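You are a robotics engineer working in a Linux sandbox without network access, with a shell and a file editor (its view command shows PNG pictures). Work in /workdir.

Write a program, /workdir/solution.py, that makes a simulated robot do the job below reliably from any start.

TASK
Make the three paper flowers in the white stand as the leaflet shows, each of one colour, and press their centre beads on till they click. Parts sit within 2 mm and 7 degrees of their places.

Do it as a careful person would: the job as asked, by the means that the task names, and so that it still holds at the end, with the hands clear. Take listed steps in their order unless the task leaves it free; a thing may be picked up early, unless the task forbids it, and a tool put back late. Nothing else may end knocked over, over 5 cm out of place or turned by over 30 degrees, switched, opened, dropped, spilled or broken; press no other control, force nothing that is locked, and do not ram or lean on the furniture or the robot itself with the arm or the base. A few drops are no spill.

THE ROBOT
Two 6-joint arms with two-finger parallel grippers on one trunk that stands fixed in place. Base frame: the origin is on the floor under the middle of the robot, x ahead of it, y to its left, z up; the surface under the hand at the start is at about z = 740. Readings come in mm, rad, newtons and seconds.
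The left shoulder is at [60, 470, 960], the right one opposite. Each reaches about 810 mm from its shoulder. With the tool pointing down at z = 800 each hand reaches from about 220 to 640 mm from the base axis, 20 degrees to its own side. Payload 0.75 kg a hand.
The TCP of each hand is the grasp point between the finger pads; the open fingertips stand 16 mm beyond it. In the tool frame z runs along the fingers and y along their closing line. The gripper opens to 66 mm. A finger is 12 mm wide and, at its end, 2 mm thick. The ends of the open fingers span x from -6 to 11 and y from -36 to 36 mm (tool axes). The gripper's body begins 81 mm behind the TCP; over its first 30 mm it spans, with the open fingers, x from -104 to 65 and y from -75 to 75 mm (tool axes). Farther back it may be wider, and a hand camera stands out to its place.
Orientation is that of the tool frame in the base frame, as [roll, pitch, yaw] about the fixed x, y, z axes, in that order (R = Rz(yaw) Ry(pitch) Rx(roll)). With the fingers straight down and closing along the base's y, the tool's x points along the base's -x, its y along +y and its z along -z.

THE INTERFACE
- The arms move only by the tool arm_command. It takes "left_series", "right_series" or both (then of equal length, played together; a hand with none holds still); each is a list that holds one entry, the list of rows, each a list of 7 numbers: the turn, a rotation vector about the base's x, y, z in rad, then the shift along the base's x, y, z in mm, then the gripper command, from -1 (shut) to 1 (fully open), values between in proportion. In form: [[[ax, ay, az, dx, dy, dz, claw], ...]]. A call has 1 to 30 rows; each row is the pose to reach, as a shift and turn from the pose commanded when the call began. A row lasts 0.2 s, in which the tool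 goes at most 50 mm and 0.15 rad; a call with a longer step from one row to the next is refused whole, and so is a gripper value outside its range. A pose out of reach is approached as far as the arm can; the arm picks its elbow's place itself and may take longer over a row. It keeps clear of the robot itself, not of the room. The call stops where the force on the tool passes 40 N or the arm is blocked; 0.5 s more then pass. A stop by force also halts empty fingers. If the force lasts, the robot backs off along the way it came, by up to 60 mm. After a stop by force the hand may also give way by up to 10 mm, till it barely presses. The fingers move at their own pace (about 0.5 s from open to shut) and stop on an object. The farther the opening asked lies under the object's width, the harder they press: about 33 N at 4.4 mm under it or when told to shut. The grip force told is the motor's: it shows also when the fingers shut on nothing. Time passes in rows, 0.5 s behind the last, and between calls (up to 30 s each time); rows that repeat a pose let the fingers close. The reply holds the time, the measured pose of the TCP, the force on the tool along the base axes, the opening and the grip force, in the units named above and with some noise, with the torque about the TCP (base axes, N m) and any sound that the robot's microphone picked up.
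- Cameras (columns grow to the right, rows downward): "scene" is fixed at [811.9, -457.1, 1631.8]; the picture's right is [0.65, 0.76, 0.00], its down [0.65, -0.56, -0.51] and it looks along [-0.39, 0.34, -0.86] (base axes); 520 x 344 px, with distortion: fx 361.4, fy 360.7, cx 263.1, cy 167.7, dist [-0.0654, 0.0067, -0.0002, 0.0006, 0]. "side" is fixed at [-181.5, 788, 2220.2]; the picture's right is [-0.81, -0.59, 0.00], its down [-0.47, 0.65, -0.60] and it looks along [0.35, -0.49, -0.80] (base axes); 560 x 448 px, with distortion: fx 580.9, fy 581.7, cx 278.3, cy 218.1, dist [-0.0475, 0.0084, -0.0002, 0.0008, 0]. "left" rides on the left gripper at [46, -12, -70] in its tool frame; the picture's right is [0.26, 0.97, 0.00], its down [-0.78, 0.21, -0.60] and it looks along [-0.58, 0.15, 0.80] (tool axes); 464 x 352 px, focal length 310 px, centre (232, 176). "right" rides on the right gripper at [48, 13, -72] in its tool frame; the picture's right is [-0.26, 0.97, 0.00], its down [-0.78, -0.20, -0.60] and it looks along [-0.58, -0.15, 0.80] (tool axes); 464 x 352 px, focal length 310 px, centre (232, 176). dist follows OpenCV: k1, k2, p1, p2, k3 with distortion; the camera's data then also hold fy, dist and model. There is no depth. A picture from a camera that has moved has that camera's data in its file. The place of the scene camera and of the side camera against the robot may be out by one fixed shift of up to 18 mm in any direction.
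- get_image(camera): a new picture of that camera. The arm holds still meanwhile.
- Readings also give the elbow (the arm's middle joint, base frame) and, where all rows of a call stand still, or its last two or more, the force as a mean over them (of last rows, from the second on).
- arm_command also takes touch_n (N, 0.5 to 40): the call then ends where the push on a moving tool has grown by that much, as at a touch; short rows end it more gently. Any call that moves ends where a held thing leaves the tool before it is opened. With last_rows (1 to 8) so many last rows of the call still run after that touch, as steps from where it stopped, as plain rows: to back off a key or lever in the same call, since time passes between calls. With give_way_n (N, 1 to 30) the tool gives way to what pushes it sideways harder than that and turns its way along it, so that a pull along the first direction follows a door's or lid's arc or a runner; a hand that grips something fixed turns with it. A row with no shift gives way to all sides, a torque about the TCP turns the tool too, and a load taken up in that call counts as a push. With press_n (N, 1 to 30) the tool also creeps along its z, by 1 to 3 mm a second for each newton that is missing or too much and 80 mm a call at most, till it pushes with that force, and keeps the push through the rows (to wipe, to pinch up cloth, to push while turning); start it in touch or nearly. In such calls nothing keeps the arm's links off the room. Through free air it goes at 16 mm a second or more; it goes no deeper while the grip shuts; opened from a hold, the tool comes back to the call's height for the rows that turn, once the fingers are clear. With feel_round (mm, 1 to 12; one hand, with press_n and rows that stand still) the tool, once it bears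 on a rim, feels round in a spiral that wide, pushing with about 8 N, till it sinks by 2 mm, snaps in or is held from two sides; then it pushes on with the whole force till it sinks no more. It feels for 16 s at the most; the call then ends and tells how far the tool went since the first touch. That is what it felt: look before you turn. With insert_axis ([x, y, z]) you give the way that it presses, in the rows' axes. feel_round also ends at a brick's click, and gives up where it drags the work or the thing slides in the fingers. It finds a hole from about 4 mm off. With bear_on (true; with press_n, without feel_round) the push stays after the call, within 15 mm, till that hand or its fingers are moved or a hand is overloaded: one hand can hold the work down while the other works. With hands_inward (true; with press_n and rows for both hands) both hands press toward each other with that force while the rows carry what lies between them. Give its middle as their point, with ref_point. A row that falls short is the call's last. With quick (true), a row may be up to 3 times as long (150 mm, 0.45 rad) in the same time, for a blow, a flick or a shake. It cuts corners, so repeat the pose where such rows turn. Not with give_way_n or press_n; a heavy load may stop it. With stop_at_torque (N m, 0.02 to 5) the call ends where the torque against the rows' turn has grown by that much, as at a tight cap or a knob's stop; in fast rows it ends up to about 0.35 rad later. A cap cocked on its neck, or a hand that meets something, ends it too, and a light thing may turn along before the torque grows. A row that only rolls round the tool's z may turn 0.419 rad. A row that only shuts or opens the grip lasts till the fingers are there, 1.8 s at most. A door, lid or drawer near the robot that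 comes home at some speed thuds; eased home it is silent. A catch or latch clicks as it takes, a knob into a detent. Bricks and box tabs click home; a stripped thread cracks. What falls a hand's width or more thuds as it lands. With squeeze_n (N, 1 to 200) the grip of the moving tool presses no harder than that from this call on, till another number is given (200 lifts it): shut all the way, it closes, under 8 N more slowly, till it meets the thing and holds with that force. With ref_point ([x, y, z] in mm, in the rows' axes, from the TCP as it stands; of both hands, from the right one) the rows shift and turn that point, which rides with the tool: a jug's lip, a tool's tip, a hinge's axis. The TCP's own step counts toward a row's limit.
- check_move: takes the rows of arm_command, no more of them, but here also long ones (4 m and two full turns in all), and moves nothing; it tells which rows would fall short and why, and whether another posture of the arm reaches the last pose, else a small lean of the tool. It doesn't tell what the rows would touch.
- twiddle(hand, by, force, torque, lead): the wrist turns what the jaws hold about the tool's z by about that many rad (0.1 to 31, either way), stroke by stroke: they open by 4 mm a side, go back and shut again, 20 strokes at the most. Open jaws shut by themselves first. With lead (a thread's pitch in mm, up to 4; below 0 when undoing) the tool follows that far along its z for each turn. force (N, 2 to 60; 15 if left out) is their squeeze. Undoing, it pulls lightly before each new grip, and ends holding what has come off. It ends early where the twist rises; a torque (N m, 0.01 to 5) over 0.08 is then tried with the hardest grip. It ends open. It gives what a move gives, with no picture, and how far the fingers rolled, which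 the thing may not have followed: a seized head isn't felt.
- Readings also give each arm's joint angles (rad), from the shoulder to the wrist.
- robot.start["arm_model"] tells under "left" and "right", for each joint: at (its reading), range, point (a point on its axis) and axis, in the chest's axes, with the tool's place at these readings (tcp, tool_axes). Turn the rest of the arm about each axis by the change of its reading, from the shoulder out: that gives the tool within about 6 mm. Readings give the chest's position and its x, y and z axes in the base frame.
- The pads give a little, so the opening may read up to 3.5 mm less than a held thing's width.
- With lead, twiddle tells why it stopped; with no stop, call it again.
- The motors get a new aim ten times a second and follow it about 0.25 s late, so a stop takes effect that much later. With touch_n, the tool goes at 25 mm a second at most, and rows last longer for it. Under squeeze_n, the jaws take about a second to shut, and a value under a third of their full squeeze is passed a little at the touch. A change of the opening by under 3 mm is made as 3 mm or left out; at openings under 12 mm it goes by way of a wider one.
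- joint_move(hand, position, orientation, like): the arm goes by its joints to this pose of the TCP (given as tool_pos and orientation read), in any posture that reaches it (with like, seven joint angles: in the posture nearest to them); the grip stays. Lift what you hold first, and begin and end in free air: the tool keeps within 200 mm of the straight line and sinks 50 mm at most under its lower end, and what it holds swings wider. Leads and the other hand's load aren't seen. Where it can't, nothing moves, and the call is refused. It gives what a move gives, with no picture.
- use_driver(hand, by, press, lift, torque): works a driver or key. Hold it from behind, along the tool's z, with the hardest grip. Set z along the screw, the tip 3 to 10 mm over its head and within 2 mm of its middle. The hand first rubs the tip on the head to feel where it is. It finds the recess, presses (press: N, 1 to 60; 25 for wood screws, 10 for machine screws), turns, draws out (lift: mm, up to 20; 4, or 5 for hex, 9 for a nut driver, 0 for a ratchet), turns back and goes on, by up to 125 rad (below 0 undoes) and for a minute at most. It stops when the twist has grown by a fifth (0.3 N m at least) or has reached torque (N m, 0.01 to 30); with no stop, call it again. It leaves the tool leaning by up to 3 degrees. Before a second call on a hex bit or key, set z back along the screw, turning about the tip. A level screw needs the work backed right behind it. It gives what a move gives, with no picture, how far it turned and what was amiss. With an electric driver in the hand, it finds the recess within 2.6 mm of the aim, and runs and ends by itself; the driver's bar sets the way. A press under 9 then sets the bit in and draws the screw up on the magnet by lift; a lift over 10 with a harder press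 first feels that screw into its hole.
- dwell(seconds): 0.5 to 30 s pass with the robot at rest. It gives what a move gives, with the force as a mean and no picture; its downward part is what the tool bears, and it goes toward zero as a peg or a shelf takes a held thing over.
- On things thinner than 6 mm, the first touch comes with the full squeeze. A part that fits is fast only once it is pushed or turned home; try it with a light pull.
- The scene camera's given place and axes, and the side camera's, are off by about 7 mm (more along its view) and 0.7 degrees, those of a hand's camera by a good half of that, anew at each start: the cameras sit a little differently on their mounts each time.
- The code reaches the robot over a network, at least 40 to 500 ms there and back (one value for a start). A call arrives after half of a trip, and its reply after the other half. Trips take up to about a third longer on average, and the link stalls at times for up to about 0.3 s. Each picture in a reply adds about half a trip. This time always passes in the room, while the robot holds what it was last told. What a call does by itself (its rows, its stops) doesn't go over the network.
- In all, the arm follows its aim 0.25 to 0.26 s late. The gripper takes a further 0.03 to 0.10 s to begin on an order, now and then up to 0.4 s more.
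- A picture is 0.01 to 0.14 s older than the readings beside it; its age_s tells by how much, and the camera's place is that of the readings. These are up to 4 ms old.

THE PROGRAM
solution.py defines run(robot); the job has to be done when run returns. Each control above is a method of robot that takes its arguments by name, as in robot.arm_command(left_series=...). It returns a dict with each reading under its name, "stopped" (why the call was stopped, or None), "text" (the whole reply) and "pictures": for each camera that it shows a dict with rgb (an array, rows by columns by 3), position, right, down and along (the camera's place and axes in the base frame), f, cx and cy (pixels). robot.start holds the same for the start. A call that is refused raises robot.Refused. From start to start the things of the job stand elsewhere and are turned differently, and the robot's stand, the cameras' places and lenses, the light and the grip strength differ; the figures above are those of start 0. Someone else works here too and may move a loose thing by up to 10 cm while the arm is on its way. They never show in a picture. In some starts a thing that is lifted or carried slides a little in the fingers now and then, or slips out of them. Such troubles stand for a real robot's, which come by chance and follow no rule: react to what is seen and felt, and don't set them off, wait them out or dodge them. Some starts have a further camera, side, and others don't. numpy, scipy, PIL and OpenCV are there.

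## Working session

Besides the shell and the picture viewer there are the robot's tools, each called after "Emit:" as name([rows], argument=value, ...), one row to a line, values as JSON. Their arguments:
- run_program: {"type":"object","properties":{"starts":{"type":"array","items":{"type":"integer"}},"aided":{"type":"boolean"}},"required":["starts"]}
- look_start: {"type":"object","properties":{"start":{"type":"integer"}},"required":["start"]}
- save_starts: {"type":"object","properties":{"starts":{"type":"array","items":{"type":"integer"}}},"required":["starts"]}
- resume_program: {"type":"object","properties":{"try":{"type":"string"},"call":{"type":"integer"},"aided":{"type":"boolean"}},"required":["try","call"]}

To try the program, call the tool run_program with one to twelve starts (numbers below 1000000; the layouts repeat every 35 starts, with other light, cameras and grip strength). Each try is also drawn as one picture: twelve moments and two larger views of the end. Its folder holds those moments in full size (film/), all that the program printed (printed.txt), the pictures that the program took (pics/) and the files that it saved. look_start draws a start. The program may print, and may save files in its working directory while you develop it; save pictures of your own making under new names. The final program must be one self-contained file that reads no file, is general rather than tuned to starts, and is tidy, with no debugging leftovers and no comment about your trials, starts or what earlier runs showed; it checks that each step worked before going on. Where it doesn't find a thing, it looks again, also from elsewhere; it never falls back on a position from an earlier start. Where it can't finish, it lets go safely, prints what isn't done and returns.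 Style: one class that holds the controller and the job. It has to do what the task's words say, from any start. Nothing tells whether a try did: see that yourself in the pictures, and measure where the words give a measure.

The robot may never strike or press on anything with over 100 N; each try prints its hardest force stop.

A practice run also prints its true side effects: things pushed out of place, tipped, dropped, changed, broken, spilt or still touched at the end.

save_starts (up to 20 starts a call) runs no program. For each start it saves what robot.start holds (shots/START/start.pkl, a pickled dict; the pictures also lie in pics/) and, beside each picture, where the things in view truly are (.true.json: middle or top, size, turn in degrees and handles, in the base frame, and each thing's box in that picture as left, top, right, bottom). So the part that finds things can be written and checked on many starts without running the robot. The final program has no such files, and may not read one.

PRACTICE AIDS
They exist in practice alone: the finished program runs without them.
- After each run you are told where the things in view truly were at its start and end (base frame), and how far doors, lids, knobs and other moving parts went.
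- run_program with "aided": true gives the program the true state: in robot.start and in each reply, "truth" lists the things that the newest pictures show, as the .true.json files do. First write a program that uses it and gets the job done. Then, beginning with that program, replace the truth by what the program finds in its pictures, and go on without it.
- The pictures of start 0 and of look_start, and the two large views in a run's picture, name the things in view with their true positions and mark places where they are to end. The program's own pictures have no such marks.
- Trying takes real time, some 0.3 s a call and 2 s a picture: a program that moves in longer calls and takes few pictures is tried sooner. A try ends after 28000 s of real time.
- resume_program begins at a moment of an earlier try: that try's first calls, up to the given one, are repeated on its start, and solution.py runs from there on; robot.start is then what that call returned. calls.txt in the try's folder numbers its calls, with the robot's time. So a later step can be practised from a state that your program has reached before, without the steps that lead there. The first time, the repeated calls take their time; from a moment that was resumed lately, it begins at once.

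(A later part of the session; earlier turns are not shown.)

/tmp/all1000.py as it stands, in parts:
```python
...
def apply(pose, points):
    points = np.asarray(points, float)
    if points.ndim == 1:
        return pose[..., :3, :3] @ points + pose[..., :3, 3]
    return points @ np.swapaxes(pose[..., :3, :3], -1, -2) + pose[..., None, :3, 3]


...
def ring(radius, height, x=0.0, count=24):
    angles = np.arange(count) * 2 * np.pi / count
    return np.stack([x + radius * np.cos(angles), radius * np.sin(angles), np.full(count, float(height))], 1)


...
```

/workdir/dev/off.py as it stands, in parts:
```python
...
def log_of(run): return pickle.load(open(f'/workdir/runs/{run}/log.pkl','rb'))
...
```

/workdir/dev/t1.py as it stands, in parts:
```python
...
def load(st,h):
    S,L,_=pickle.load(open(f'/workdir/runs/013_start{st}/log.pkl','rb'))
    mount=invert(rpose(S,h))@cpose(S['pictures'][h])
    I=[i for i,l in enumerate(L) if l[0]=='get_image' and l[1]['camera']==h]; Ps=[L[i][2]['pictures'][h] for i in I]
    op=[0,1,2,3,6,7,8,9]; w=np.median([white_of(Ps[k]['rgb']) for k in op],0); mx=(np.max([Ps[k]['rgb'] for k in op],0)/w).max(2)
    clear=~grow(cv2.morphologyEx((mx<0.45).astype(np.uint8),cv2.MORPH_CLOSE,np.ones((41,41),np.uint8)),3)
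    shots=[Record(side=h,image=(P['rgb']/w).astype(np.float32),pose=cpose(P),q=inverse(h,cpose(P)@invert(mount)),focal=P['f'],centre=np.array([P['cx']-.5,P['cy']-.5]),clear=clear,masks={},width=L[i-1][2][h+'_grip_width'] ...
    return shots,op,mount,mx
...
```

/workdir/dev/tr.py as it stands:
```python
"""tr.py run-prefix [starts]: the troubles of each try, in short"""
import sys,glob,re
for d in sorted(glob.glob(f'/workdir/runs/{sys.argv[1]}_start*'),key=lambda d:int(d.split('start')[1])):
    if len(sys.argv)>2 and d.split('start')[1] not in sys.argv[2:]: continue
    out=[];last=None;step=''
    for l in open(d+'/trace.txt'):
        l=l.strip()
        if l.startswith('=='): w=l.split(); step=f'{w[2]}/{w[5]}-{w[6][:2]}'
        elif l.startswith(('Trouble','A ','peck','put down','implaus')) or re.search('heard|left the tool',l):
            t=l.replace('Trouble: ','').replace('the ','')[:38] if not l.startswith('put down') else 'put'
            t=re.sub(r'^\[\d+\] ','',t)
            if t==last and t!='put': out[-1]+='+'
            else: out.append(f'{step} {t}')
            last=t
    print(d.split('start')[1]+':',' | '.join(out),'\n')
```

```bash
cd /workdir && cat src/c2_find.py
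```

```text
# ---------------------------------------------------------------- finding things

# The table is mapped on a level grid, with x along the rows and y along the columns.
CELL = 2.0
GRID = np.stack(np.meshgrid(np.arange(200, 841, CELL), np.arange(-560, 561, CELL), indexing="ij"), -1)


def from_above(shots, picture_of, height):
    """What each picture shows at the grid's points at one height; NaN where it doesn't show them."""
    views = []
    for shot in shots:
        to_world = np.array([[0, CELL, GRID[0, 0, 0]], [CELL, 0, GRID[0, 0, 1]], [0, 0, height], [0, 0, 1]])
        lens = np.array([[shot.focal, 0, shot.centre[0]], [0, shot.focal, shot.centre[1]], [0, 0, 1]])
        picture = np.where(shot.clear, picture_of(shot), np.nan).astype(np.float32)
        views.append(cv2.warpPerspective(picture, lens @ invert(shot.pose)[:3] @ to_world, GRID.shape[1::-1],
                                         flags=cv2.WARP_INVERSE_MAP | cv2.INTER_LINEAR, borderValue=np.nan))
    return np.array(views)


def mean_view(shots, picture_of, height):
    """The mean of the views from above; it fades to zero where few pictures see."""
    views = from_above(shots, picture_of, height)
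    return (np.nansum(views, 0) / (np.isfinite(views).sum(0) + 0.25)).astype(np.float32)


def votes(shots, colour, height):
    return mean_view(shots, lambda shot: colour_mask(shot, colour), height)


def edge_view(shots, height):
    """The slopes, along x and y, of how much the table looks like white board."""
    def whiteness(shot):
        logs = np.log(blur(shot.image, 1.0) + 0.03)
        return logs[..., 0] - 0.5 * logs[..., 1]

    views = from_above(shots, whiteness, height)
    slopes = [np.clip(np.gradient(views, axis=axis), -0.05, 0.05) / 0.05 for axis in (1, 2)]
    return [(np.nansum(slope, 0) / (np.isfinite(slope).sum(0) + 0.5)).astype(np.float32) for slope in slopes]


def best_match(maps, pattern, reach, angles, allowed=True):
    """The level pose at which a pattern, a function of its own coordinates and its angle, fits the maps best."""
    steps = np.arange(-(reach // CELL), reach // CELL + 1) * CELL
    offsets = np.stack(np.meshgrid(steps, steps, indexing="ij"), -1)

    def attempt(angle):
        kernels = pattern(*np.moveaxis(offsets @ rotation(2, angle)[:2, :2], -1, 0), angle)
        score = sum(cv2.filter2D(values, -1, np.float32(kernel), borderType=cv2.BORDER_CONSTANT)
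                    for values, kernel in zip(maps, kernels))
        cell = np.unravel_index(np.argmax(np.where(allowed, score, -np.inf)), score.shape)
        return score[cell], angle, cell

    coarse = max(map(attempt, angles))[1]
    score, angle, cell = max(map(attempt, coarse + (angles[1] - angles[0]) * np.linspace(-0.6, 0.6, 7)))
    return score, frame([*GRID[cell], 0], rotation(2, angle))


def outline_pattern(half_u, half_v):
    """The inward slopes along the edges of a bright rectangle."""
    def pattern(u, v, angle):
        along_u = -np.sign(u) * np.exp(-((np.abs(u) - half_u) / 3) ** 2) * (np.abs(v) < half_v)
        along_v = -np.sign(v) * np.exp(-((np.abs(v) - half_v) / 3) ** 2) * (np.abs(u) < half_u)
        total = np.abs(along_u).sum() + np.abs(along_v).sum()
        return np.tensordot(rotation(2, angle)[:2, :2], [along_u, along_v], 1) / total
    return pattern


def card_pattern(u, v, _):
    beyond = np.maximum(np.abs(u) - 98, np.abs(v) - 27)
    inside, border = beyond < 0, (beyond > 0) & (beyond < 6)
    return [inside / inside.sum() - 0.5 * border / border.sum()]


def find_boards(shots):
    slopes, angles = edge_view(shots, BOARD_Z), np.radians(np.arange(-15, 16, 1.5))
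    found = [best_match(slopes, outline_pattern(*BOARD_HALF), 190, angles, GRID[..., 1] * MIRROR[side] > 100)
             for side in SIDES]
    return [pose for _, pose in found]


def find_easel(shots):
    """The middle of the leaflet's lower edge, with x pointing into it."""
    def pattern(u, v, angle):
        edge = np.exp(-(u / 4) ** 2) * (np.abs(v) < 205)
        return np.multiply.outer([np.cos(angle), np.sin(angle)], edge / edge.sum())

    allowed = (GRID[..., 0] > 600) & (np.abs(GRID[..., 1]) < 200)
    return best_match(edge_view(shots, TABLE_Z + 3), pattern, 210, np.radians(np.arange(-30, 31, 1.5)), allowed)[1]


def easel_body(easel):
    """The corners of the space that the leaflet and its prop take up."""
    return apply(easel, np.r_[box_corners((-3, 190), (-215, 215), [TABLE_Z]), box_corners((125, 145), (-215, 215), [1005])])


def find_card(shots, height, allowed=True):
    """The pose of the card's upper face if it lies level at that height, else None."""
    score, pose = best_match([votes(shots, "green", height)], card_pattern, 112, np.radians(np.arange(0, 180, 4)), allowed)
    return shifted(pose, height * UP) if score > 0.45 else None


def dots(shot, size):
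    """How much darker each pixel is than its surroundings, for spots up to a size in pixels."""
    grey = blur(shot.image.mean(2), 0.7)
    around = cv2.morphologyEx(grey, cv2.MORPH_CLOSE, cv2.getStructuringElement(cv2.MORPH_ELLIPSE, (size | 1,) * 2))
    return 1 - grey / (around + 1e-3)


def find_bare_stand(shots, allowed=True):
    """The stand by its three holes and its outline."""
    def holes(shot):
        return dots(shot, int(16 * shot.focal / (shot.pose[2, 3] - STAND_Z)))

    def pattern(u, v, angle):
        spots = sum(np.exp(-((u - k * PITCH) ** 2 + v ** 2) / 3 ** 2) for k in (-1, 0, 1))
        plain = (np.abs(u) < 95) & (np.abs(v) < 22)
        return [spots / spots.sum() - 3 * plain / plain.sum(), *outline_pattern(*STAND_HALF)(u, v, angle)]

    maps = [mean_view(shots, holes, STAND_Z - 3), *edge_view(shots, STAND_Z)]
    score, pose = best_match(maps, pattern, 116, np.radians(np.arange(0, 180, 3)), allowed)
    return shifted(pose, STAND_Z * UP) if score > 0.35 else None


def find_dressed_stand(shots, allowed):
    """The stand by the card in it, of which the flowers may hide much."""
    def covered(shot):
        return np.any([colour_mask(shot, colour) for colour in COLOURS], 0)

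    bare = [Record(**{**vars(shot), "clear": shot.clear & ~grow(covered(shot), 2), "masks": {}}) for shot in shots]
    return find_card(bare, STAND_Z, allowed)


def peaks(values, least, apart, most):
    """The places of a map's highest peaks."""
    values, places = values.copy(), []
    while values.max() > least and len(places) < most:
        places.append(GRID[np.unravel_index(np.argmax(values), values.shape)])
        values[length(GRID - places[-1]) < apart] = 0
    return places


def best_views(shots, shape, pose, count=3):
    """The pictures that show the most of a shape, largest."""
    worth = [shown(shot, shape, pose) ** 4 * scale_at(shot, pose[:3, 3]) for shot in shots]
    return [shots[k] for k in np.argsort(worth)[::-1][:count] if shown(shots[k], shape, pose) > 0.5]


def resting(shape, place, axes, floor):
    """The pose of a shape with its middle over a place and its lowest point on the floor."""
    pose = frame([*place[:2], 0] - axes @ shape.centre, axes)
    return shifted(pose, (floor - lowest(shape, pose)) * UP)


def lowest(shape, pose):
    return apply(pose, shape.points)[:, 2].min()


def lying_guesses(kind):
    """Rounds of orientations that a loose part may have, the likeliest first."""
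    quarters = np.arange(4) * np.pi / 2
    if kind == "bead":
        return [[np.eye(3), *(rotation(2, quarters + 0.4) @ rotation(1, np.pi / 2))]]
    if kind == "stem":
        return [rotation(2, np.arange(16) * np.pi / 8) @ rotation(1, np.pi / 2)]
    spins = rotation(2, np.arange(3) * SIXTH / 3)
    return [spins, [rotation(2, a) @ rotation(1, 0.6) @ spin for a in quarters for spin in spins[:2]]]


def fit_loose(kinds, colour, place, floor, shots):
    """The best fit, as (miss, kind, pose), of a part that lies near a place, any way round."""
    shape = SHAPES[kinds[0]]
    views = best_views(shots, shape, resting(shape, place, lying_guesses(kinds[0])[0][0], floor))
    trust = (8.0, 8.0, 0.6, 1e-3 if kinds[0] in ROUND else 1.0)
    best = 9.0, None, None
    for doubt, guesses in zip((0.0, 0.01), lying_guesses(kinds[0])):
        if not views or best[0] < 0.08 or 0.7 < best[0] < 9:
            break
        tries = [(*fit(SHAPES[kind], [colour], resting(SHAPES[kind], place, axes, floor), views[:2], trust, (2.5,)), kind)
                 for kind in kinds for axes in guesses]
        for pose, _, kind in sorted(tries, key=lambda attempt: attempt[1])[:3 if kinds[0] in ROUND else 2]:
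            pose, miss = fit(SHAPES[kind], [colour], pose, views, trust, (1.2, 0))
            if miss + doubt < best[0] and -12 < lowest(SHAPES[kind], pose) - floor < 17:
                best = miss + doubt, kind, pose
    return best


def find_loose(shots, colour, kinds, floor, allowed):
    """Parts of one colour, one for each of the kinds, that lie at about a floor's height, as (kind, pose)."""
    found, kinds = [], list(kinds)
    seen = votes(shots, colour, floor + 7) * allowed
    for _ in range(len(kinds) + 3):
        likely = blur(seen, 2) - blur(seen, 9) if "bead" in kinds else blur(seen, 7 / CELL)
        if not kinds or likely.max() < 0.1:
            break
        place = GRID[np.unravel_index(np.argmax(likely), likely.shape)]
        miss, kind, pose = fit_loose(sorted(set(kinds)), colour, place, floor, shots)
        print('loose', colour, place, kind, round(float(miss), 3))  # DEBUG
        seen[length(GRID - place) < 12] = 0
        if miss < (0.3 if kind in ROUND else 0.2):
            found.append((kind, pose))
            kinds.remove(kind)
            for *spot, _, radius in as_balls(kind, pose):
                seen[length(GRID - spot) < radius + 8] = 0
    return found


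def plainness(shots):
    """For each point of the grid, how far the table round it is bare and flat."""
    def smoothness(shot):
        slopes = np.array(np.gradient(np.log(blur(shot.image, 1.0) + 0.03), axis=(0, 1)))
        return 1 - np.minimum(np.sqrt((slopes ** 2).sum((0, 3))) / 0.08, 1)

    plain = np.pad(mean_view(shots, smoothness, (TABLE_Z + BOARD_Z) / 2) > 0.6, 1)
    return CELL * cv2.distanceTransform(plain.astype(np.uint8), cv2.DIST_L2, 5)[1:-1, 1:-1]


def on_grid(values, points):
    """A map's values under some points."""
    return sample(values, (points[..., 1::-1] - GRID[0, 0, ::-1]) / CELL)


def block_under(foot):
    return foot[:3, 3] * [1, 1, 0] + box_corners((-12, 12), (-12, 12), (BOARD_Z, BOARD_Z + BLOCK))


def find_standing_stems(shots):
    """Stems that stand in their blocks."""
    shaft = np.mean([votes(shots, "green", BOARD_Z + height) for height in (35, 50, 65, 80, 92)], 0)
    block = blur(votes(shots, "wood", BOARD_Z + BLOCK - 4), 3)
    seen = (blur(shaft, 0.7) - blur(shaft, 4)) * (block > 0.15)
    return [frame([*place, BOARD_Z]) for place in peaks(seen, 0.28, 25, 3)]


def logs_at(shot, points):
    """The logarithms of the colours that a picture shows at an array of points."""
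    if "logs" not in vars(shot):
        shot.logs = np.log(blur(shot.image, 0.5) + 0.03)
    pixels = project(shot, points).astype(np.float32)
    return cv2.remap(shot.logs, pixels[..., 0], pixels[..., 1], cv2.INTER_LINEAR, borderMode=cv2.BORDER_REPLICATE)


def in_clear(shot, points):
    return sample(shot.clear, project(shot, points))


def woodenness(logs):
    """How much logarithms of colours look like the pins' pale wood, from 0 to 1."""
    red, blue = logs[..., 0] - logs[..., 1], logs[..., 2] - logs[..., 1]
    strength, stray = 0.45 * red - 0.89 * blue, 0.82 * red + 0.58 * blue + 0.02
    return np.exp(-(stray / 0.13) ** 4) * np.clip(np.minimum(strength - 0.05, (0.66 - strength) * 0.6) / 0.09, 0, 1)


def greenness(logs):
    """How much logarithms of colours look like the card, a stem or a collar, from 0 to 1."""
    red, blue = logs[..., 0] - logs[..., 1], logs[..., 2] - logs[..., 1]
    strength, stray = -0.62 * red - 0.78 * blue, 0.78 * red - 0.62 * blue
    return np.exp(-(stray / (0.08 + 0.4 * np.abs(strength))) ** 4) * np.clip((strength - 0.1) / 0.25, 0, 1)


def search(score, guess, reach, step, axes=np.eye(3)):
    """The place with the best score within a reach, along each of three axes, of a guess; and that score."""
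    for spans, stride in ((np.array(reach), step), (np.minimum(reach, 1.2 * step), step / 5)):
        steps = np.meshgrid(*(np.arange(-count, count + 1) * stride for count in np.round(spans / stride)))
        places = guess + np.stack(steps, -1).reshape(-1, 3) @ axes.T
        scores = np.concatenate([score(part[:, None]) for part in np.array_split(places, len(places) // 9000 + 1)])
        guess = places[np.argmax(scores)]
    return guess, scores.max()


def find_hole(shot, guess, reach):
    """The middle of a countersunk hole of the bare stand within reach of a guess, at the guess's height, or None."""
    def rim(places, radius, sunk):
        inner, outer = (places + ring(radius + step, -sunk, count=32) for step in (-0.35, 0.35))
        return (np.tanh((logs_at(shot, outer) - logs_at(shot, inner)).mean(-1) / 0.15) * in_clear(shot, outer)).mean(1)

    place, score = search(lambda places: rim(places, 4.1, 0.9) + 0.7 * rim(places, 5.15, 0), guess, (reach, reach, 0), 0.4)
    print('hole score', score.round(2))  # DEBUG
    return place if score > 0.5 else None


def find_card_hole(shot, guess, reach):
    """The middle of a hole of the stand under the card, within reach of a guess and at its height, or None."""
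    way = guess - shot.pose[:3, 3]
    walled = np.clip(ring(RECESS, 0, count=32) @ way / -way[2] - 0.2, 0, 1)

    def rim(places):
        rims = [places + ring(radius, height, count=32) for height in (RECESS, 0) for radius in (5.2, 6.1)]
        within, card, floor, wall = (logs_at(shot, points) for points in rims)
        upper = np.tanh(length(card - within) / 0.7) + np.maximum(greenness(card) - greenness(within), 0)
        lower = np.tanh((floor - wall).mean(-1) / 0.7)
        return ((upper * greenness(card) + walled * lower) * in_clear(shot, rims[1])).mean(1)

    place, score = search(rim, guess, (reach, reach, 0), 0.4)
    print('card hole score', score.round(2))  # DEBUG
    if score < 0.5:
        return None
    bore = find_hole(shot, place, 0.4)
    return place if bore is None else bore


def find_pin(shot, guess, reach):
    """The middle of a pin's top within reach of a guess, at the guess's height, or None."""
    far = ring(1, 0, count=32) @ unit((guess - shot.pose[:3, 3]) * [1, 1, 0])

    def wooden_end(places):
        tops = [logs_at(shot, places + ring(radius, 0, count=12)) for radius in (0.8, 1.7)]
        glare = np.clip(tops[0].min(-1) / 0.1 + 0.5, 0, 1)
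        inside = np.maximum(woodenness(tops[0]), glare).mean(1) * woodenness(tops[1]).mean(1)
        rim = places + ring(3.6, -1, count=32)
        around = logs_at(shot, rim)
        beyond = np.maximum(woodenness(around) * np.clip((around[..., 0] - around[..., 1]) / 0.07, 0, 1), ~in_clear(shot, rim))
        return np.sqrt(inside) - 0.7 * beyond[:, far > 0.75].mean(1) - 0.5 * beyond[:, far > -0.3].mean(1)

    def edge(places):
        inner, outer = (logs_at(shot, places + ring(radius, -0.8, count=32)) for radius in (2.1, 2.9))
        return np.tanh(length(outer - inner) / 0.35) @ np.clip(1.5 + 3 * far, 0.1, 1)

    place, score = search(wooden_end, guess, (reach, reach, 0), 0.4)
    print('pin score', score.round(2))  # DEBUG
    return search(edge, place, (0.75, 0.75, 0), 0.25)[0] if score > 0.55 else None


def find_pin_under(shot, pose, hub, guess):
    """The likeliest place of a pin's top, near a guess and at its height, by what the hole of a part over it shows."""
    eye, steps = shot.pose[:3, 3], np.arange(-2.4, 2.5, 0.3)
    grid, seen_from = box_corners(steps, steps, [0]), apply(invert(pose), eye)
    upper = grid + (seen_from - grid) * hub / seen_from[2]
    spots = apply(pose, grid[np.maximum(length(grid), length(upper[:, :2])) < 2.45])
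    if len(spots) < 40:
        return guess
    logs = logs_at(shot, spots[None])[0]
    tints = logs[:, ::2] - logs[:, 1:2]
    evidence = woodenness(logs) - np.clip((length(tints - [0.15, -0.27]) - 0.2) / 0.12, 0, 1)
    slants = (spots - eye)[:, :2] / (eye - spots)[:, 2:]
    shifts = box_corners(*[np.arange(-5, 5.1, 0.2)] * 2, [0])
    offsets = (guess + shifts)[:, None, :2] - spots[:, :2] - slants * (spots[:, 2:] - guess[2] + 0.7)
    depths = np.clip((offsets * slants).sum(-1) / (length(slants) ** 2 + 1e-6), 0, 10)
    top, side = (np.clip(5.5 - 2 * length(gaps), 0, 1) for gaps in (offsets, offsets - depths[..., None] * slants))
    likelihood = 0.1 * (0.4 * top + 0.6 * side) @ evidence - length(shifts) ** 2 / 4
    weights = np.exp(likelihood - likelihood.max())
    print('through', len(spots), evidence.mean().round(2), (weights @ shifts / weights.sum()).round(1))  # DEBUG
    return guess + weights @ shifts / weights.sum() if (evidence > 0.5).mean() > 0.06 else guess


def find_spin(shot, kind, guess):
    """The pose of an upright cup or collar, near a guess, by the six slits round its hub; and how plain they are."""
    shape, angles = SHAPES[kind], np.radians(np.arange(360))
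    radii = np.linspace(7.8, 6.5 + 0.42 * (shape.radius - 6.5), 5)[:, None]
    disc = np.dstack([radii * np.cos(angles), radii * np.sin(angles), np.interp(radii, *shape.profile) + 0 * angles])
    width = np.round(np.degrees(1.7 / radii[:, 0])).astype(int)
    best = 0.0, guess
    for shift in box_corners(*[np.linspace(-1.8, 1.8, 7)] * 2, [0]):
        points = apply(shifted(guess, shift), disc)
        logs, odd = logs_at(shot, points), 0.0
        for row, apart, clear in zip(logs, width, in_clear(shot, points)):
            before, after = (row - np.roll(row, sign * apart, 0) for sign in (1, -1))
            odd = odd + np.tanh(np.sqrt(np.maximum((before * after).sum(1), 0)) / 0.5) * clear / len(radii)
        comb = np.sort(odd.reshape(6, 60), 0)[1:].mean(0)
        crest = np.maximum(comb - 0.6 * comb.max(), 0)
        if comb.max() - np.median(comb) > best[0]:
            spin = np.angle(-crest @ np.exp(6j * angles[:60])) / 6
            best = comb.max() - np.median(comb), shifted(guess, shift) @ frame(axes=rotation(2, spin))
    return best[::-1]


def fit_edges(shot, outline, strength, moved, doubts, reaches, start=0.0):
    """Moves an outline onto the strongest edges near it, round by round, each with its reach in pixels.

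    outline(pose) gives points and their outward ways; strength(inner, outer) rates the edge between points;
    moved(x) gives the pose for some offsets, which are expected to stay within their doubts.
    Returns the pose, how well each point found its edge (0 to 1), and the offsets.
    """
    x = np.zeros(len(doubts)) + start
    for reach in reaches:
        points, outward = outline(moved(x))
        slopes = project(shot, points + 0.5 * outward) - project(shot, points - 0.5 * outward)
        pixel = (outward / length(slopes)[:, None])[:, None]
        steps = np.arange(-reach, reach + 0.01, 0.1)
        lines = points[:, None] + steps[:, None] * pixel
        strengths = strength(lines - 1.3 * pixel, lines + 1.3 * pixel)
        best = np.argmax(strengths * (1 - 0.3 * (steps / reach) ** 2), 1)
        crests = np.maximum(strengths - 0.7 * strengths[np.arange(len(best)), best][:, None], 0) * (np.abs(steps - steps[best, None]) < 2)
        edges = project(shot, points) + unit(slopes) * ((crests @ steps) / (crests.sum(1) + 1e-9))[:, None]
        weights = np.clip(strengths.max(1) / 0.25 - 0.3, 0, 1)

        def gaps(x):
            return ((project(shot, outline(moved(x))[0]) - edges) * unit(slopes)).sum(1)

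        def misfits(x):
            return np.r_[gaps(x) * weights / max(0.4, reach / 6), x / doubts]

        x = least_squares(misfits, x, loss="cauchy", x_scale=doubts, ftol=1e-3).x
    return moved(x), weights * np.exp(-(gaps(x) / 0.9) ** 2), x


def find_rim(shot, guess):
    """The stand's pose, from above and near a guess, by the outer edge of its white rim; or None."""
    points = np.r_[box_corners(np.linspace(-96, 96, 33), (-34, 34), [0]), box_corners((-105, 105), np.linspace(-26, 26, 12), [0])]
    outward = np.sign(points) * (np.abs(points) > (100, 30, 0))

    def strength(inner, outer):
        way = unit(outer - inner)
        rim = np.minimum(logs_at(shot, inner).mean(-1), logs_at(shot, inner - 2.5 * way).mean(-1) + 0.1)
        return 1.5 * (rim - logs_at(shot, outer).mean(-1)) * in_clear(shot, outer + way) * in_clear(shot, inner - 3 * way)

    pose, found, _ = fit_edges(shot, lambda pose: (apply(pose, points), outward @ pose[:3, :3].T), strength,
                               lambda x: shifted(guess, x[:3]) @ frame(axes=rotation(2, x[3])), (9, 9, 4, 0.1), (16, 8, 3, 2))
    sides = found[:66].reshape(-1, 2).sum(0)
    print('rim', sides.round(1), found[66:].sum().round(1))  # DEBUG
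    return pose if sides.min() > 5 and found[66:].sum() > 3 else None


# Bands of a stem's outline as seen from above it: heights, radius, and angles from its right side toward the eye.
STEM_OUTLINE = np.concatenate([box_corners(*band) for band in (
    (np.linspace(3, 62, 16), [3.5], (0, np.pi)), ([0.4], [3.45], np.linspace(0.12, 0.88, 9) * np.pi),
    ([SHOULDER_Z], [6.92], np.linspace(-0.25, 1.25, 32) * np.pi), (np.linspace(105, 124, 10), [2.48], (0, np.pi)),
    ([STEM - 0.7], [2.48], np.linspace(1.15, 1.85, 10) * np.pi))])


def find_held_stem(shot, guess):
    """The pose of a stem that stands in the fingers, near a guess, or None. Its foot may be behind a finger."""
    heights, radii, angles = STEM_OUTLINE.T[..., None]
    along = guess[:3, 2]
    side = unit(np.cross(shot.tool[:3, 1], along))
    axes = np.stack([side, np.cross(along, side), along], 1)
    pinch = guess[:3, 3] + along * ((apply(shot.tool, FINGERTIPS - 8 * UP) - guess[:3, 3]) @ along)

    def moved(x):
        swing = turn(axes[:, :2] @ x[3:])
        return frame(pinch + axes @ x[:3] + swing @ (guess[:3, 3] - pinch), swing @ guess[:3, :3])

    def outline(pose):
        right = unit(np.cross(pose[:3, 2], shot.pose[:3, 3] - pose[:3, 3]))
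        outward = np.cos(angles) * right + np.sin(angles) * np.cross(right, pose[:3, 2])
        return pose[:3, 3] + heights * pose[:3, 2] + radii * outward, outward

    def strength(inner, outer):
        within, beyond = logs_at(shot, inner), logs_at(shot, outer)
        shaded = np.clip((beyond - within).min(-1) / 0.4, 0, 1) * (heights > 25) * (heights < SHOULDER_Z)
        own = np.where(radii < 3, woodenness(within), np.maximum(greenness(within), shaded))
        shows = np.where(heights < SHOULDER_Z, in_clear(shot, outer), sample(np.ones_like(shot.clear), project(shot, outer)))
        return length(beyond - within) * own * shows

    def shoulder(places):
        inner, outer = (logs_at(shot, places + ring(radius, 0, count=24) @ axes.T) for radius in (6.1, 7.9))
        return (np.tanh(length(outer - inner) / 0.7) * greenness(inner)).mean(1)

    top = search(shoulder, apply(guess, (SHOULDER_Z + 6) * UP), (11, 2, 13), 1.0, axes)[0]
    doubts, tries = np.array([1.5, 1.0, 3.0, 0.03, 0.025]), []
    for pivot in (0.0, 0.07, -0.07, 0.16, -0.16, 0.28, -0.28):
        shift = (top - apply(moved(np.array([0, 0, 0, 0, pivot])), SHOULDER_Z * UP)) @ axes
        pose, found, x = fit_edges(shot, outline, strength, moved, doubts, (9, 5, 2.5, 2), np.r_[shift, 0, pivot])
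        tries.append((found.sum() - np.log1p((x / doubts) ** 2).sum(), pose, found))
    _, pose, found = max(tries, key=lambda attempt: attempt[0])
    print('stem found', *(part.sum().round(1) for part in np.split(found, [32, 41, 73, 93])))  # DEBUG
    on_shoulder = heights[:, 0] == SHOULDER_Z
    return pose if found[on_shoulder].sum() > 14 and found[~on_shoulder].sum() > 9 else None


def find_swing(shot, guess, way):
    """By how much a stem's foot lies along a level way from a guessed pose, in a picture from the side; or None."""
    heights = np.linspace(3, 70, 32)[:, None]
    axis, across = apply(guess, heights * UP), unit(np.cross(guess[:3, 2], shot.pose[:3, 3] - guess[:3, 3]))

    def shaft(shifts):
        middles = axis + (shifts[..., :1] + (shifts[..., 1:2] - shifts[..., :1]) * heights / SHOULDER_Z) * way
        edges = []
        for outward in (across, -across):
            inner, outer = (logs_at(shot, middles + radius * outward) for radius in (2.6, 4.4))
            green = np.maximum(greenness(inner), greenness(logs_at(shot, middles)))
            edges.append((np.tanh(length(outer - inner) / 0.5) * green).mean(1))
        return np.sqrt(edges[0] * edges[1]) - 0.01 * shifts[:, 0, 1] ** 2

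    shifts, score = search(shaft, np.zeros(3), (10, 3, 0), 0.4)
    print('shaft', shifts[:2].round(1), score.round(2))  # DEBUG
    return shifts[0] if score > 0.2 else None


def stalk_view(shot, pose, *clutter):
    """A picture made fit for matching a stem's green part: its shoulder counts even before the fingers, its pin doesn't."""
    everything = Record(**{**vars(shot), "clear": np.ones_like(shot.clear), "masks": {}})
    shoulder = ~without(everything, apply(pose, ring(10, SHOULDER_Z))).clear
    everything.clear = without(shot, *clutter).clear | (shoulder & ~grow(shot.clear, 5))
    return without(everything, apply(pose, rings((3.3, SHOULDER_Z), (3.5, STEM + 1))))
```

```bash
cd /workdir && sed -n 40,56p src/i_skills.py && cat dev/rec.py dev/full.py dev/mk.sh dev/ed.py dev/off.py dev/z7.py
```

```text
            part.sure, pose = miss < FAIR_MISS[part.kind], self.settled(part.kind, pose)
            print('check', part.kind, _p(before), '->', _p(pose), round(float(miss), 3))  # DEBUG
        if part.sure:
            part.pose = pose
        if not part.sure or length(apply(pose, shape.hull) - apply(before, shape.hull)).max() > 9:
            raise RuntimeError(f"the {NAMES[part.kind]} isn't where it was")

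    def pick(self, part, plan):
        """Takes a part up, with a last look at it from just above."""
        side, table = plan.side, GRASPS[part.kind]
        arm, tool = self.arms[side], part.pose @ plan.grasp
        body = apply(part.pose, SHAPES[part.kind].hull)
        above = shifted(tool, max(45, body[:, 2].max() + 18 - apply(tool, FINGERTIPS)[2]) * UP)
        opening = OPEN if self.room(side, above[None], OPEN, self.obstacles())[0] > 12 else table.gape
        in_view = (part.kind in ("card", "stem")
                   or sample(self.free_view(side, opening), self.seen_from(side, above, body)).mean() > 0.6)
        if not in_view:

import pickle as _pickle, time as _time, sys as _sys, traceback as _tb
np.set_printoptions(suppress=True,linewidth=200)
_LIMIT=1650
class _Rec:
    def __init__(s,r,first=0): s._r=r; s.start=r.start; s.Refused=r.Refused; s.log=[]; s.notes=[]; s.shots=[]; s.marks={}; s.t0=_time.time(); s.first=first
    def n(s): return s.first+len(s.log)
    def __getattr__(s,n):
        f=getattr(s._r,n)
        def g(**k):
            try: r=f(**k)
            except s.Refused as e: s.log.append((n,k,str(e))); print('REFUSED',n,e); raise
            s.log.append((n,k,{a:b for a,b in r.items() if a!='pictures'}))
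            if n!='get_image':
                for l in r['text'].split('\n'):
                    if l.strip() and not l.startswith(('left_','right_','chest','clock','taken','truth')) and 'allow a turn' not in l: print('  [%d]'%s.n(),l[:160])
            return r
        return g
def _light(s): return Record(**{**{k:v for k,v in vars(s).items() if k!='logs'},'image':s.image.astype(np.float16),'masks':{}})
def _snapshot(F):
    d=dict(F.__dict__); d['robot']=None; d['overview']=[1]; d['reply']=None; d['plain']=None
    keep={h:a.shot for h,a in F.arms.items()}
    for a in F.arms.values(): a.shot=a.shot and _light(a.shot)
    b=_pickle.dumps(d)
    for h,a in F.arms.items(): a.shot=keep[h]
    return b
def _restore(folder,call):
    F=Florist.__new__(Florist); base=_pickle.load(open(folder+'/base.pkl','rb')); F.__dict__=_pickle.loads(_pickle.load(open(folder+'/marks.pkl','rb'))[call]); F.overview,F.plain=base
    for s in F.overview+[a.shot for a in F.arms.values()]: s.image=s.image.astype(np.float32)
    return F
def _resume(robot,folder,call):
    F=_restore('/workdir/runs/'+folder,call); F.robot=_Rec(robot,call); F.take_readings(robot.start); return F
def _save(F):
    r=F.robot
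    _pickle.dump(([_light(s) for s in F.overview],F.plain),open('base.pkl','wb')); r.marks['end']=_snapshot(F); _pickle.dump(r.marks,open('marks.pkl','wb'))
    _pickle.dump(r.shots,open('shots.pkl','wb')); _pickle.dump((None,r.log,r.notes),open('log.pkl','wb'))
    print('calls',r.n(),'pics',len(r.shots),'clock',F.reply['clock'],'real s',round(_time.time()-r.t0),'cpu',round(_time.process_time()))
def _p(T):
    return '%s tilt %.1f az %.0f yaw %.1f'%(T[:3,3].round(1).tolist(),np.degrees(np.arccos(np.clip(abs(T[2,2]),0,1))),np.degrees(heading(T[:,2])),np.degrees(heading(T[:,0])))
_look=Florist.look
def _look2(self,side):
    s=_look(self,side); r=self.robot; s.call=r.n(); h=self.arms[side].held
    im=cv2.imencode('.png',np.clip(s.image*self.arms[side].white+.5,0,255).astype(np.uint8))[1]
    r.shots.append(Record(**{**vars(s),'image':im,'white':self.arms[side].white,'clear':np.packbits(s.clear),'masks':{},'held':h and (h.part.kind,h.part.colour,h.pose.copy()),'by':_sys._getframe(1).f_code.co_name}))
    print('   pic %d call %d %s %s'%(len(r.shots)-1,s.call,side,r.shots[-1].by)) if r.shots[-1].by!='look_round' else None
    return s
Florist.look=_look2
_advance=Florist.advance
def _advance2(self,kind,flower):
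    if self.reply['clock']>_LIMIT: raise TimeoutError('dev limit')
    r=self.robot; r.marks[r.n()]=_snapshot(self); print('== call %d t %.0f %s %s'%(r.n(),self.reply['clock'],kind,flower and flower.colour))
    return _advance(self,kind,flower)
Florist.advance=_advance2
_glide=Florist.glide
def _glide2(self,side,goal,point=FINGERTIPS,pace=8.0,rest=1,force=None):
    a=self.arms[side]; j0=a.joints; aim0=a.aim; m0=apply(self.tool_pose(side),point)-apply(goal,point); _glide(self,side,goal,point,pace,rest,force)
    self.robot.notes.append(dict(call=self.robot.n(),side=side,m0=m0,m1=apply(self.tool_pose(side),point)-apply(goal,point),rest=rest,force=force,j0=j0,j1=a.joints,aim0=aim0,aim=a.aim,goal=goal,point=point))
Florist.glide=_glide2
def _work(F):
    """runs the job with the printout in a file, and shows only its essentials"""
    out=_sys.stdout; _sys.stdout=open('trace.txt','w',buffering=1)
    try: F.work()
    except Exception: _tb.print_exc(file=_sys.stdout)
    finally:
        _save(F); _sys.stdout.close(); _sys.stdout=out
        L=open('trace.txt').read().split('\n'); T=[l[:110] for l in L if l.startswith(('Trouble','A ','The three','calls','Traceback'))]+[l for l in L if l.startswith('Not done')][:1]
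        print('\n'.join(T[-5:]))
def run(robot):
    _work(Florist(_Rec(robot)))
#!/bin/bash
cd /workdir; cat src/[a-y]*.py dev/rec.py "$@" > solution.py; python3 -m py_compile solution.py
def sub(f,*pairs):
    f='/workdir/src/'+f+'.py'; s=open(f).read()
    for a,b in pairs:
        assert s.count(a)==1,(f,a,s.count(a))
        s=s.replace(a,b)
    open(f,'w').write(s)
def between(f,a,b,new):
    f='/workdir/src/'+f+'.py'; s=open(f).read(); assert s.count(a)==1,(a,s.count(a)); i=s.index(a); j=s.index(b,i) if b else len(s); open(f,'w').write(s[:i]+new+s[j:])
import sys,glob,pickle,time,json,os
os.environ['OMP_NUM_THREADS']='1'; os.environ['OPENBLAS_NUM_THREADS']='1'
_f='/tmp/all%d.py'%os.getuid(); _s=''.join(open(f).read() for f in sorted(glob.glob('/workdir/src/[a-y]*.py'))+['/workdir/dev/rec.py']); open(_f,'w').write(_s); exec(compile(_s,_f,'exec'))
sys.path.insert(0,'/workdir/dev'); from mont import mont; from plot import plot; from lay import layout
np.set_printoptions(precision=2,suppress=True,linewidth=220); cv2.setNumThreads(1)
def bgr(shot,g=0.8): return (np.clip(shot.image*0.85,0,1)**g*255).astype(np.uint8)[...,::-1].copy()
def outline(im,shot,shape,pose,col=(0,0,255),s=1):
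    a=render(shot,shape,pose,(0,0,464,352),0.5); a=cv2.resize(a,None,fx=s,fy=s,interpolation=cv2.INTER_LINEAR)
    c,_=cv2.findContours((a>.5).astype(np.uint8),cv2.RETR_LIST,cv2.CHAIN_APPROX_NONE); cv2.drawContours(im,c,-1,col,1)
def loadF(st,path=None):
    F=Florist.__new__(Florist); F.__dict__=pickle.load(open(path or f'/tmp/F{st}.pkl','rb')); return F
def stateF(run,call='end'): return _restore('/workdir/runs/'+run,call)
class _Shots:
    def __init__(s,S): s.S=S
    def __len__(s): return len(s.S)
    def __getitem__(s,i):
        x=Record(**vars(s.S[i])); x.masks={}
        if x.image.ndim<3: x.image=(cv2.imdecode(x.image,1)/x.white).astype(np.float32); x.clear=np.unpackbits(x.clear).reshape(352,464)>0
        else: x.image=x.image.astype(np.float32)
        return x
def shots_of(run): return _Shots(pickle.load(open(f'/workdir/runs/{run}/shots.pkl','rb')))
def log_of(run): return pickle.load(open(f'/workdir/runs/{run}/log.pkl','rb'))
def rectify(s,T,xr,yr,k=8,gamma=0.8):
    xs=np.arange(*xr,1/k); ys=np.arange(*yr,1/k); P=np.dstack([*np.meshgrid(xs,ys),np.zeros((len(ys),len(xs)))])
    px=project(s,apply(T,P)).astype(np.float32); return cv2.remap(bgr(s,gamma),px[...,0],px[...,1],cv2.INTER_CUBIC)
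def newF(st):
    """the state after the survey of one of the recorded starts, in the present form"""
    G=loadF(st,f'/workdir/states/G{st}.pkl'); F=Florist(Record(start=pickle.load(open(f'/workdir/shots/{st}/start.pkl','rb'))))
    F.overview=G.overview
    for h,a in F.arms.items():
        for k in ('mount','white','aim','grip','synced','parked','errors','model','joints','opening'): setattr(a,k,getattr(G.arms[h],k))
        a.shot=[s for s in F.overview if s.side==h][-1]
    F.reply=G.reply; F.rounds=1; F.find_furniture(); F.stand.pose=G.stand.pose; F.stand.sure=True
    if F.stand.pose[1,0]<0: F.stand.pose=F.stand.pose@frame(axes=rotation(2,np.pi))
    F.spot_parts(F.parts,F.overview); F.robot=None
    return F
exec(open('/workdir/dev/off.py').read())
out=[];lab=[]
for a in sys.argv[1].split():
    st,i=a.rsplit(':',1); s=shots_of(st if '_' in st else '025_start'+st)[int(i)]
    im=bgr(s)
    if len(sys.argv)>4 and s.held: outline(im,s,SHAPES[s.held[0]],s.tool@s.held[2])
    out.append(im); lab.append(a[-9:])
mont(out,"view/a.png",int(sys.argv[2]),float(sys.argv[3]),lab)
```

```bash
cd /workdir && python3 dev/tr.py 029 | cut -c1-170 | head -190
```

```text
0: 125/stem-pu peck missed+ | 479/middle-ye middle cup missed pin. | 631/bead-pi heard: snap+ | 711/bead-ye heard: pop, thud | 723/bead-ye put | 743/bead-ye stand isn't w

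1: 119/stem-pu peck missed+ | 273/collar-ye implausible lead right [ -4.   2.  38. | 382/middle-pi middle cup isn't where it was. | 447/middle-ye fingers don't get round 

8: 149/stem-ye peck missed+ | 266/collar-ye collar isn't on pin. | 288/collar-ye collar sits badly in fingers. | 291/collar-ye put | 296/collar-ye fingers don't get round

14: 238/collar-pu collar missed pin. | 254/collar-pu implausible lead left [  4.   3.  38.  | 254/collar-pu collar missed pin. | 296/collar-ye collar isn't where it was. 

15: 239/collar-ye collar isn't where it was. | 261/collar-ye heard: thud | 261/collar-ye stopped in row 17 (right hand):  | 261/collar-ye right arm stopped (stopped in ro

16: 52/card-No implausible lead right [ -4.   4.  36. | 81/stem-pi peck missed+++ | 243/collar-pi put | 243/collar-pi implausible lead right [  0.  16. -15. | 253/collar-

19:  implausible lead left [  4.  23. -26.  |  implausible lead right [  3.  18. -18. | 86/stem-pi peck missed+ | 417/middle-pi middle cup sits badly in fingers. | 419/mi

20: 75/stem-pi peck missed+ | 266/collar-ye collar missed pin. 

21: 98/stem-pi implausible lead right [ 1.  6. 35. -4 | 198/collar-pi collar sits badly in fingers. | 200/collar-pi put | 331/large-pu large cup isn't where it was. | 436

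22: 100/stem-pi peck missed++++ | 100/stem-pi stem missed its hole. | 214/stem-pu peck missed+++ | 527/middle-pi middle cup sits badly in fingers. | 531/middle-pi put | 6

23: 87/stem-pi peck missed | 204/collar-pi put | 219/collar-pi implausible lead left [ -5.  -7.  49.  | 251/collar-pu heard: thud | 251/collar-pu stopped in row 10 (right

29:  implausible lead right [ -4.  36. -15. | 46/card-No card isn't where it was. | 101/stem-pi peck missed+ | 472/middle-pu implausible lead left [-3. -2. 42.  3. | 472/
```

```bash
cd /workdir && python3 dev/tr.py 029 0 1 8 14 15 16 | fold -w 4000
```

```text
0: 125/stem-pu peck missed+ | 479/middle-ye middle cup missed pin. | 631/bead-pi heard: snap+ | 711/bead-ye heard: pop, thud | 723/bead-ye put | 743/bead-ye stand isn't where it was. | 751/bead-ye stand isn't seen. | 761/bead-ye stand isn't where it was. | 779/bead-ye heard: thud | 779/bead-ye heard: snap 

1: 119/stem-pu peck missed+ | 273/collar-ye implausible lead right [ -4.   2.  38. | 382/middle-pi middle cup isn't where it was. | 447/middle-ye fingers don't get round middle cup. | 526/small-pu small cup missed pin. | 567/small-ye small cup isn't on pin.+ 

8: 149/stem-ye peck missed+ | 266/collar-ye collar isn't on pin. | 288/collar-ye collar sits badly in fingers. | 291/collar-ye put | 296/collar-ye fingers don't get round collar.+ | 319/collar-ye fingers missed collar. | 333/collar-ye fingers don't get round collar.+ | 356/collar-ye fingers missed collar. | 370/collar-ye stopped in row 3 (right hand): h | 370/collar-ye right arm stopped (stopped in row 3 (r | 370/collar-ye A collar has left hand. | 392/large-pi stopped in row 6 (left hand): he | 392/large-pi left arm stopped (stopped in row 6 (le | 392/large-pi A large cup has left hand. | 402/large-pi large cup isn't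 where it was. | 469/middle-pi middle cup isn't where it was.+ | 516/middle-pu fingers don't get round middle cup. | 539/middle-pu middle cup missed pin. | 581/small-pi small cup isn't where it was. | 586/small-pi implausible lead right [  2.  43. -18. | 586/small-pi a pink small cup isn't seen.+ | 679/small-pi implausible lead right [ -3.  43. -11. | 679/small-pi a pink small cup isn't seen.++ | 812/small-pi implausible lead right [ -5.  43. -13. | 812/small-pi a pink small cup isn't seen.+ | 901/small-pi implausible lead right [  3.  20. -14. | 901/small-pi a pink small cup isn't seen. 

14: 238/collar-pu collar missed pin. | 254/collar-pu implausible lead left [  4.   3.  38.  | 254/collar-pu collar missed pin. | 296/collar-ye collar isn't where it was. | 640/bead-pi heard: snap+ | 725/bead-ye put | 742/bead-ye stand isn't where it was. | 750/bead-ye stand isn't seen.++++ 

15: 239/collar-ye collar isn't where it was. | 261/collar-ye heard: thud | 261/collar-ye stopped in row 17 (right hand):  | 261/collar-ye right arm stopped (stopped in row 17 ( | 261/collar-ye A collar has left hand. | 506/small-pi fingers don't get round small cup. | 619/bead-pi bead missed pin. | 639/bead-pi heard: snap | 679/bead-pu put | 696/bead-pu heard: snap | 741/bead-ye put | 764/bead-ye put | 784/bead-ye stand isn't where it was. | 792/bead-ye stand isn't seen. | 801/bead-ye stand isn't where it was. | 817/bead-ye stand isn't seen.+ | 835/bead-ye stand isn't where it was. | 851/bead-ye implausible lead right [ -1.  17. -10. | 851/bead-ye stand isn't seen. | 861/bead-ye put | 887/bead-ye stand isn't where it was. | 895/bead-ye stand isn't seen. | 895/bead-ye put 

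16: 52/card-No implausible lead right [ -4.   4.  36. | 81/stem-pi peck missed+++ | 243/collar-pi put | 243/collar-pi implausible lead right [  0.  16. -15. | 253/collar-pi fingers missed collar. | 303/collar-pu stopped in row 7 (right hand): h | 303/collar-pu right arm stopped (stopped in row 7 (r | 303/collar-pu A collar has left hand. | 339/collar-ye a green collar isn't seen.+ | 435/collar-ye implausible lead right [ -5.  44. -17. | 435/collar-ye a green collar isn't seen.+ | 524/collar-ye implausible lead left [  4.  30. -18.  | 524/collar-ye a green collar isn't seen.++++ | 942/bead-pi put 
```

```bash
cd /workdir && cat > dev/r1.py <<'E'
exec(open('/workdir/dev/off.py').read())
import re
for st in (0,8,14,15,16,19,22,23,29):
    run='029_start%d'%st
    S=pickle.load(open(f'runs/{run}/shots.pkl','rb')); L=log_of(run)[1]
    slips=[i+1 for i,(n,k,r) in enumerate(L) if isinstance(r,dict) and r.get('stopped') and 'left the' in r['stopped']]
    prev=None;out=[]
    for s in S:
        h=s.held
        if h and h[0]=='collar':
            tips=apply(h[2],ring(27,7.8,count=6)); k=np.argsort(tips[:,1])[[0,-1]]; t=tips[k]
            m=np.minimum(np.minimum(16-t[:,2],8.7+0.2*(16-t[:,2])-t[:,0]),t[:,0]+1.4+0.35*(16-t[:,2]))
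            if prev is None: out.append([s.call,[]])
            out[-1][1].append((t[:,0].round(1),t[:,2].round(1),m.min().round(1),s.opening)); prev=s.call; out[-1].append(s.call)
        else: prev=None
    for o in out:
        sl=[c for c in slips if o[0]<=c<=o[-1]+3]
        a=o[1][min(1,len(o[1])-1)]; b=o[1][-1]
        print(st,o[0],len(o[1]),'x',a[0],'z',a[1],'m',a[2],'w',a[3],'-> m',b[2],'w',b[3],'SLIP %s'%sl if sl else '')
E
python3 dev/r1.py; grep -h "held thing\|left the" runs/029_start*/trace.txt | cut -c1-200 | head; for s in 15 16 23; do grep -B14 "A collar has left" runs/029_start$s/trace.txt | cut -c1-150; done
```

```text
0 218 5 x [3.4 2.4] z [11.8 11.2] m 4.2 w 53.5 -> m 2.9 w 53.5 
0 254 5 x [2.2 2.2] z [12.2 12.2] m 3.8 w 53.7 -> m 3.7 w 53.7 
0 288 5 x [0.4 0.1] z [13.6 13.4] m 2.4 w 53.7 -> m 2.4 w 53.7 
8 203 5 x [2.  1.9] z [12.4 12.3] m 3.6 w 53.6 -> m 3.6 w 53.6 
8 233 5 x [2.8 3. ] z [11.1 11.2] m 4.8 w 53.6 -> m 4.9 w 53.6 
8 266 6 x [ 1.2 -0.7] z [13.5 15. ] m 1.0 w 53.6 -> m 1.0 w 53.6 
14 199 5 x [1.3 0.9] z [13.  12.8] m 3.0 w 53.4 -> m 3.0 w 53.4 
14 238 11 x [2.6 2.1] z [12.  11.8] m 4.0 w 53.4 -> m 4.0 w 53.4 
14 319 5 x [0.6 0.7] z [11.6 11.7] m 3.5 w 53.4 -> m 3.5 w 53.4 
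15 180 5 x [1.8 1.6] z [12.8 12.7] m 3.2 w 53.8 -> m 3.2 w 53.8 
15 214 5 x [2.4 2.3] z [13.1 13.1] m 2.9 w 53.5 -> m 4.6 w 53.5 
15 261 1 x [0.6 0.6] z [11.8 11.8] m 3.5 w 53.5 -> m 3.5 w 53.5 SLIP [262]
15 282 5 x [1.8 1.4] z [11.8 11.5] m 4.2 w 53.5 -> m 2.3 w 53.5 
16 243 1 x [2.2 2.2] z [13.1 13.1] m 2.9 w 53.5 -> m 2.9 w 53.5 
16 273 5 x [2.2 2.5] z [11.2 11.3] m 4.7 w 53.5 -> m 4.7 w 53.5 
16 303 1 x [2.6 2.6] z [12.8 12.8] m 3.2 w 53.5 -> m 3.2 w 53.5 SLIP [304]
16 316 5 x [0.8 0.7] z [12.4 12.3] m 3.3 w 53.5 -> m 3.4 w 53.5 
19 215 5 x [3.  2.7] z [13.2 13. ] m 2.8 w 53.5 -> m 2.7 w 53.5 
19 248 5 x [2.2 1.5] z [11.8 11.4] m 4.2 w 53.5 -> m 4.2 w 53.5 
19 286 5 x [1.3 0.7] z [13.3 13. ] m 2.7 w 53.5 -> m 3.1 w 53.5 
22 332 5 x [0.9 1.1] z [11.6 11.7] m 3.9 w 53.7 -> m 3.7 w 53.7 
22 365 5 x [2.6 2.3] z [14.6 14.4] m 1.4 w 53.7 -> m 1.5 w 53.7 
22 399 5 x [2.6 2.3] z [12.6 12.4] m 3.4 w 53.7 -> m 3.5 w 53.7 
23 204 1 x [2.3 2.3] z [11.4 11.4] m 4.6 w 53.8 -> m 4.6 w 53.8 
23 219 5 x [1.4 1.5] z [12.  12.1] m 3.9 w 53.8 -> m 4.2 w 53.8 
23 251 1 x [2.4 2.4] z [13.1 13.1] m 2.9 w 53.4 -> m 2.9 w 53.4 SLIP [252]
23 263 5 x [2.2 2.1] z [11.1 11. ] m 4.9 w 53.4 -> m 5.0 w 53.4 
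23 314 5 x [-1.8 -0.2] z [13.2 11. ] m 0.5 w 53.8 -> m 0.5 w 53.8 
29 238 5 x [3.3 2.9] z [12.2 12. ] m 3.8 w 53.5 -> m 3.7 w 53.5 
29 272 5 x [1.9 2.2] z [11.1 11.3] m 4.7 w 53.7 -> m 4.7 w 53.7 
29 304 5 x [2.3 2.5] z [12.  12.1] m 3.9 w 53.7 -> m 3.9 w 53.7 
  [262] stopped in row 17 (right hand): the held thing left the tool; the commanded pose is now the measured one
Trouble: the right arm stopped (stopped in row 17 (right hand): the held thing left the tool; the commanded pose is now the measured one).
A collar has left the hand.
  [304] stopped in row 7 (right hand): the held thing left the tool; the commanded pose is now the measured one
Trouble: the right arm stopped (stopped in row 7 (right hand): the held thing left the tool; the commanded pose is now the measured one).
A collar has left the hand.
  [252] stopped in row 10 (right hand): the held thing left the tool; the commanded pose is now the measured one
Trouble: the right arm stopped (stopped in row 10 (right hand): the held thing left the tool; the commanded pose is now the measured one).
A collar has left the hand.
  [379] stopped in row 3 (right hand): the held thing left the tool; the commanded pose is now the measured one
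loose green [ 708. -430.] collar 0.045
== call 251 t 455 collar yellow
plan collar right cost 0.5 take 0.3 grasp 0 direct
travel right 830 5.0 608
   pic 76 call 254 right pick
check collar [711.3, -432.8, 740.0] tilt 0.0 az 0 yaw 4.3 -> [711.3, -431.9, 744.9] tilt 0.0 az 0 yaw 4.4 0.04
shut collar right 53.5 miss [-0.3 -0.6 -0.3] [704.6, -436.5, 762.3] tilt 30.0 az 34 yaw 34.4
   pic 77 call 261 right pick
load collar moved [ 1.5  0.6 -0. ] turn [ 0.   0.  -0.5] miss 0.028 shown 0.92 53.5
== call 261 t 478 collar yellow
travel right 830 7.2 280
  [262] heard: thud
  [262] stopped in row 17 (right hand): the held thing left the tool; the commanded pose is now the measured one
Trouble: the right arm stopped (stopped in row 17 (right hand): the held thing left the tool; the commanded pose is now the measured one).
A collar has left the hand.
== call 292 t 529 collar pink
   pic 89 call 293 left check_petals
pin score 1.0
petals collar pink spin 0.2 plain 0.80 [-0.6  0.6] [0.1 0.8 0. ]
== call 293 t 529 collar purple
plan collar right cost 0.3 take 0.1 grasp 0 direct
   pic 90 call 297 right pick
check collar [451.2, -196.3, 748.0] tilt 0.0 az 0 yaw 30.4 -> [447.6, -196.2, 748.0] tilt 0.0 az 0 yaw 29.4 0.007
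shut collar right 53.5 miss [ 0.5 -0.3  0.5] [451.6, -203.2, 765.4] tilt 30.0 az 119 yaw 119.4
   pic 91 call 303 right pick
load collar moved [-0.4  0.1  0. ] turn [-0.  -0.  -0.9] miss 0.011 shown 0.92 53.5
== call 303 t 548 collar purple
  [304] stopped in row 7 (right hand): the held thing left the tool; the commanded pose is now the measured one
Trouble: the right arm stopped (stopped in row 7 (right hand): the held thing left the tool; the commanded pose is now the measured one).
A collar has left the hand.
petals collar pink spin -0.7 plain 0.70 [-0.6  0. ] [-0.1 -0.   0. ]
== call 243 t 462 collar purple
plan collar right cost 0.4 take 0.2 grasp 0 direct
travel left 930 0.1 653
   pic 73 call 246 right pick
check collar [440.1, -166.8, 748.0] tilt 0.0 az 0 yaw 8.9 -> [439.6, -167.1, 748.0] tilt 0.0 az 0 yaw 8.9 0.004
shut collar right 53.4 miss [ 0.7 -0.3  0.8] [447.1, -170.0, 765.4] tilt 30.0 az 159 yaw 158.9
   pic 74 call 251 right pick
load collar moved [-0.4 -0.1  0. ] turn [-0.  -0.  -0.2] miss 0.013 shown 0.92 53.4
== call 251 t 478 collar purple
travel right 930 0.8 499
  [252] heard: thud
  [252] stopped in row 10 (right hand): the held thing left the tool; the commanded pose is now the measured one
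Trouble: the right arm stopped (stopped in row 10 (right hand): the held thing left the tool; the commanded pose is now the measured one).
A collar has left the hand.
```

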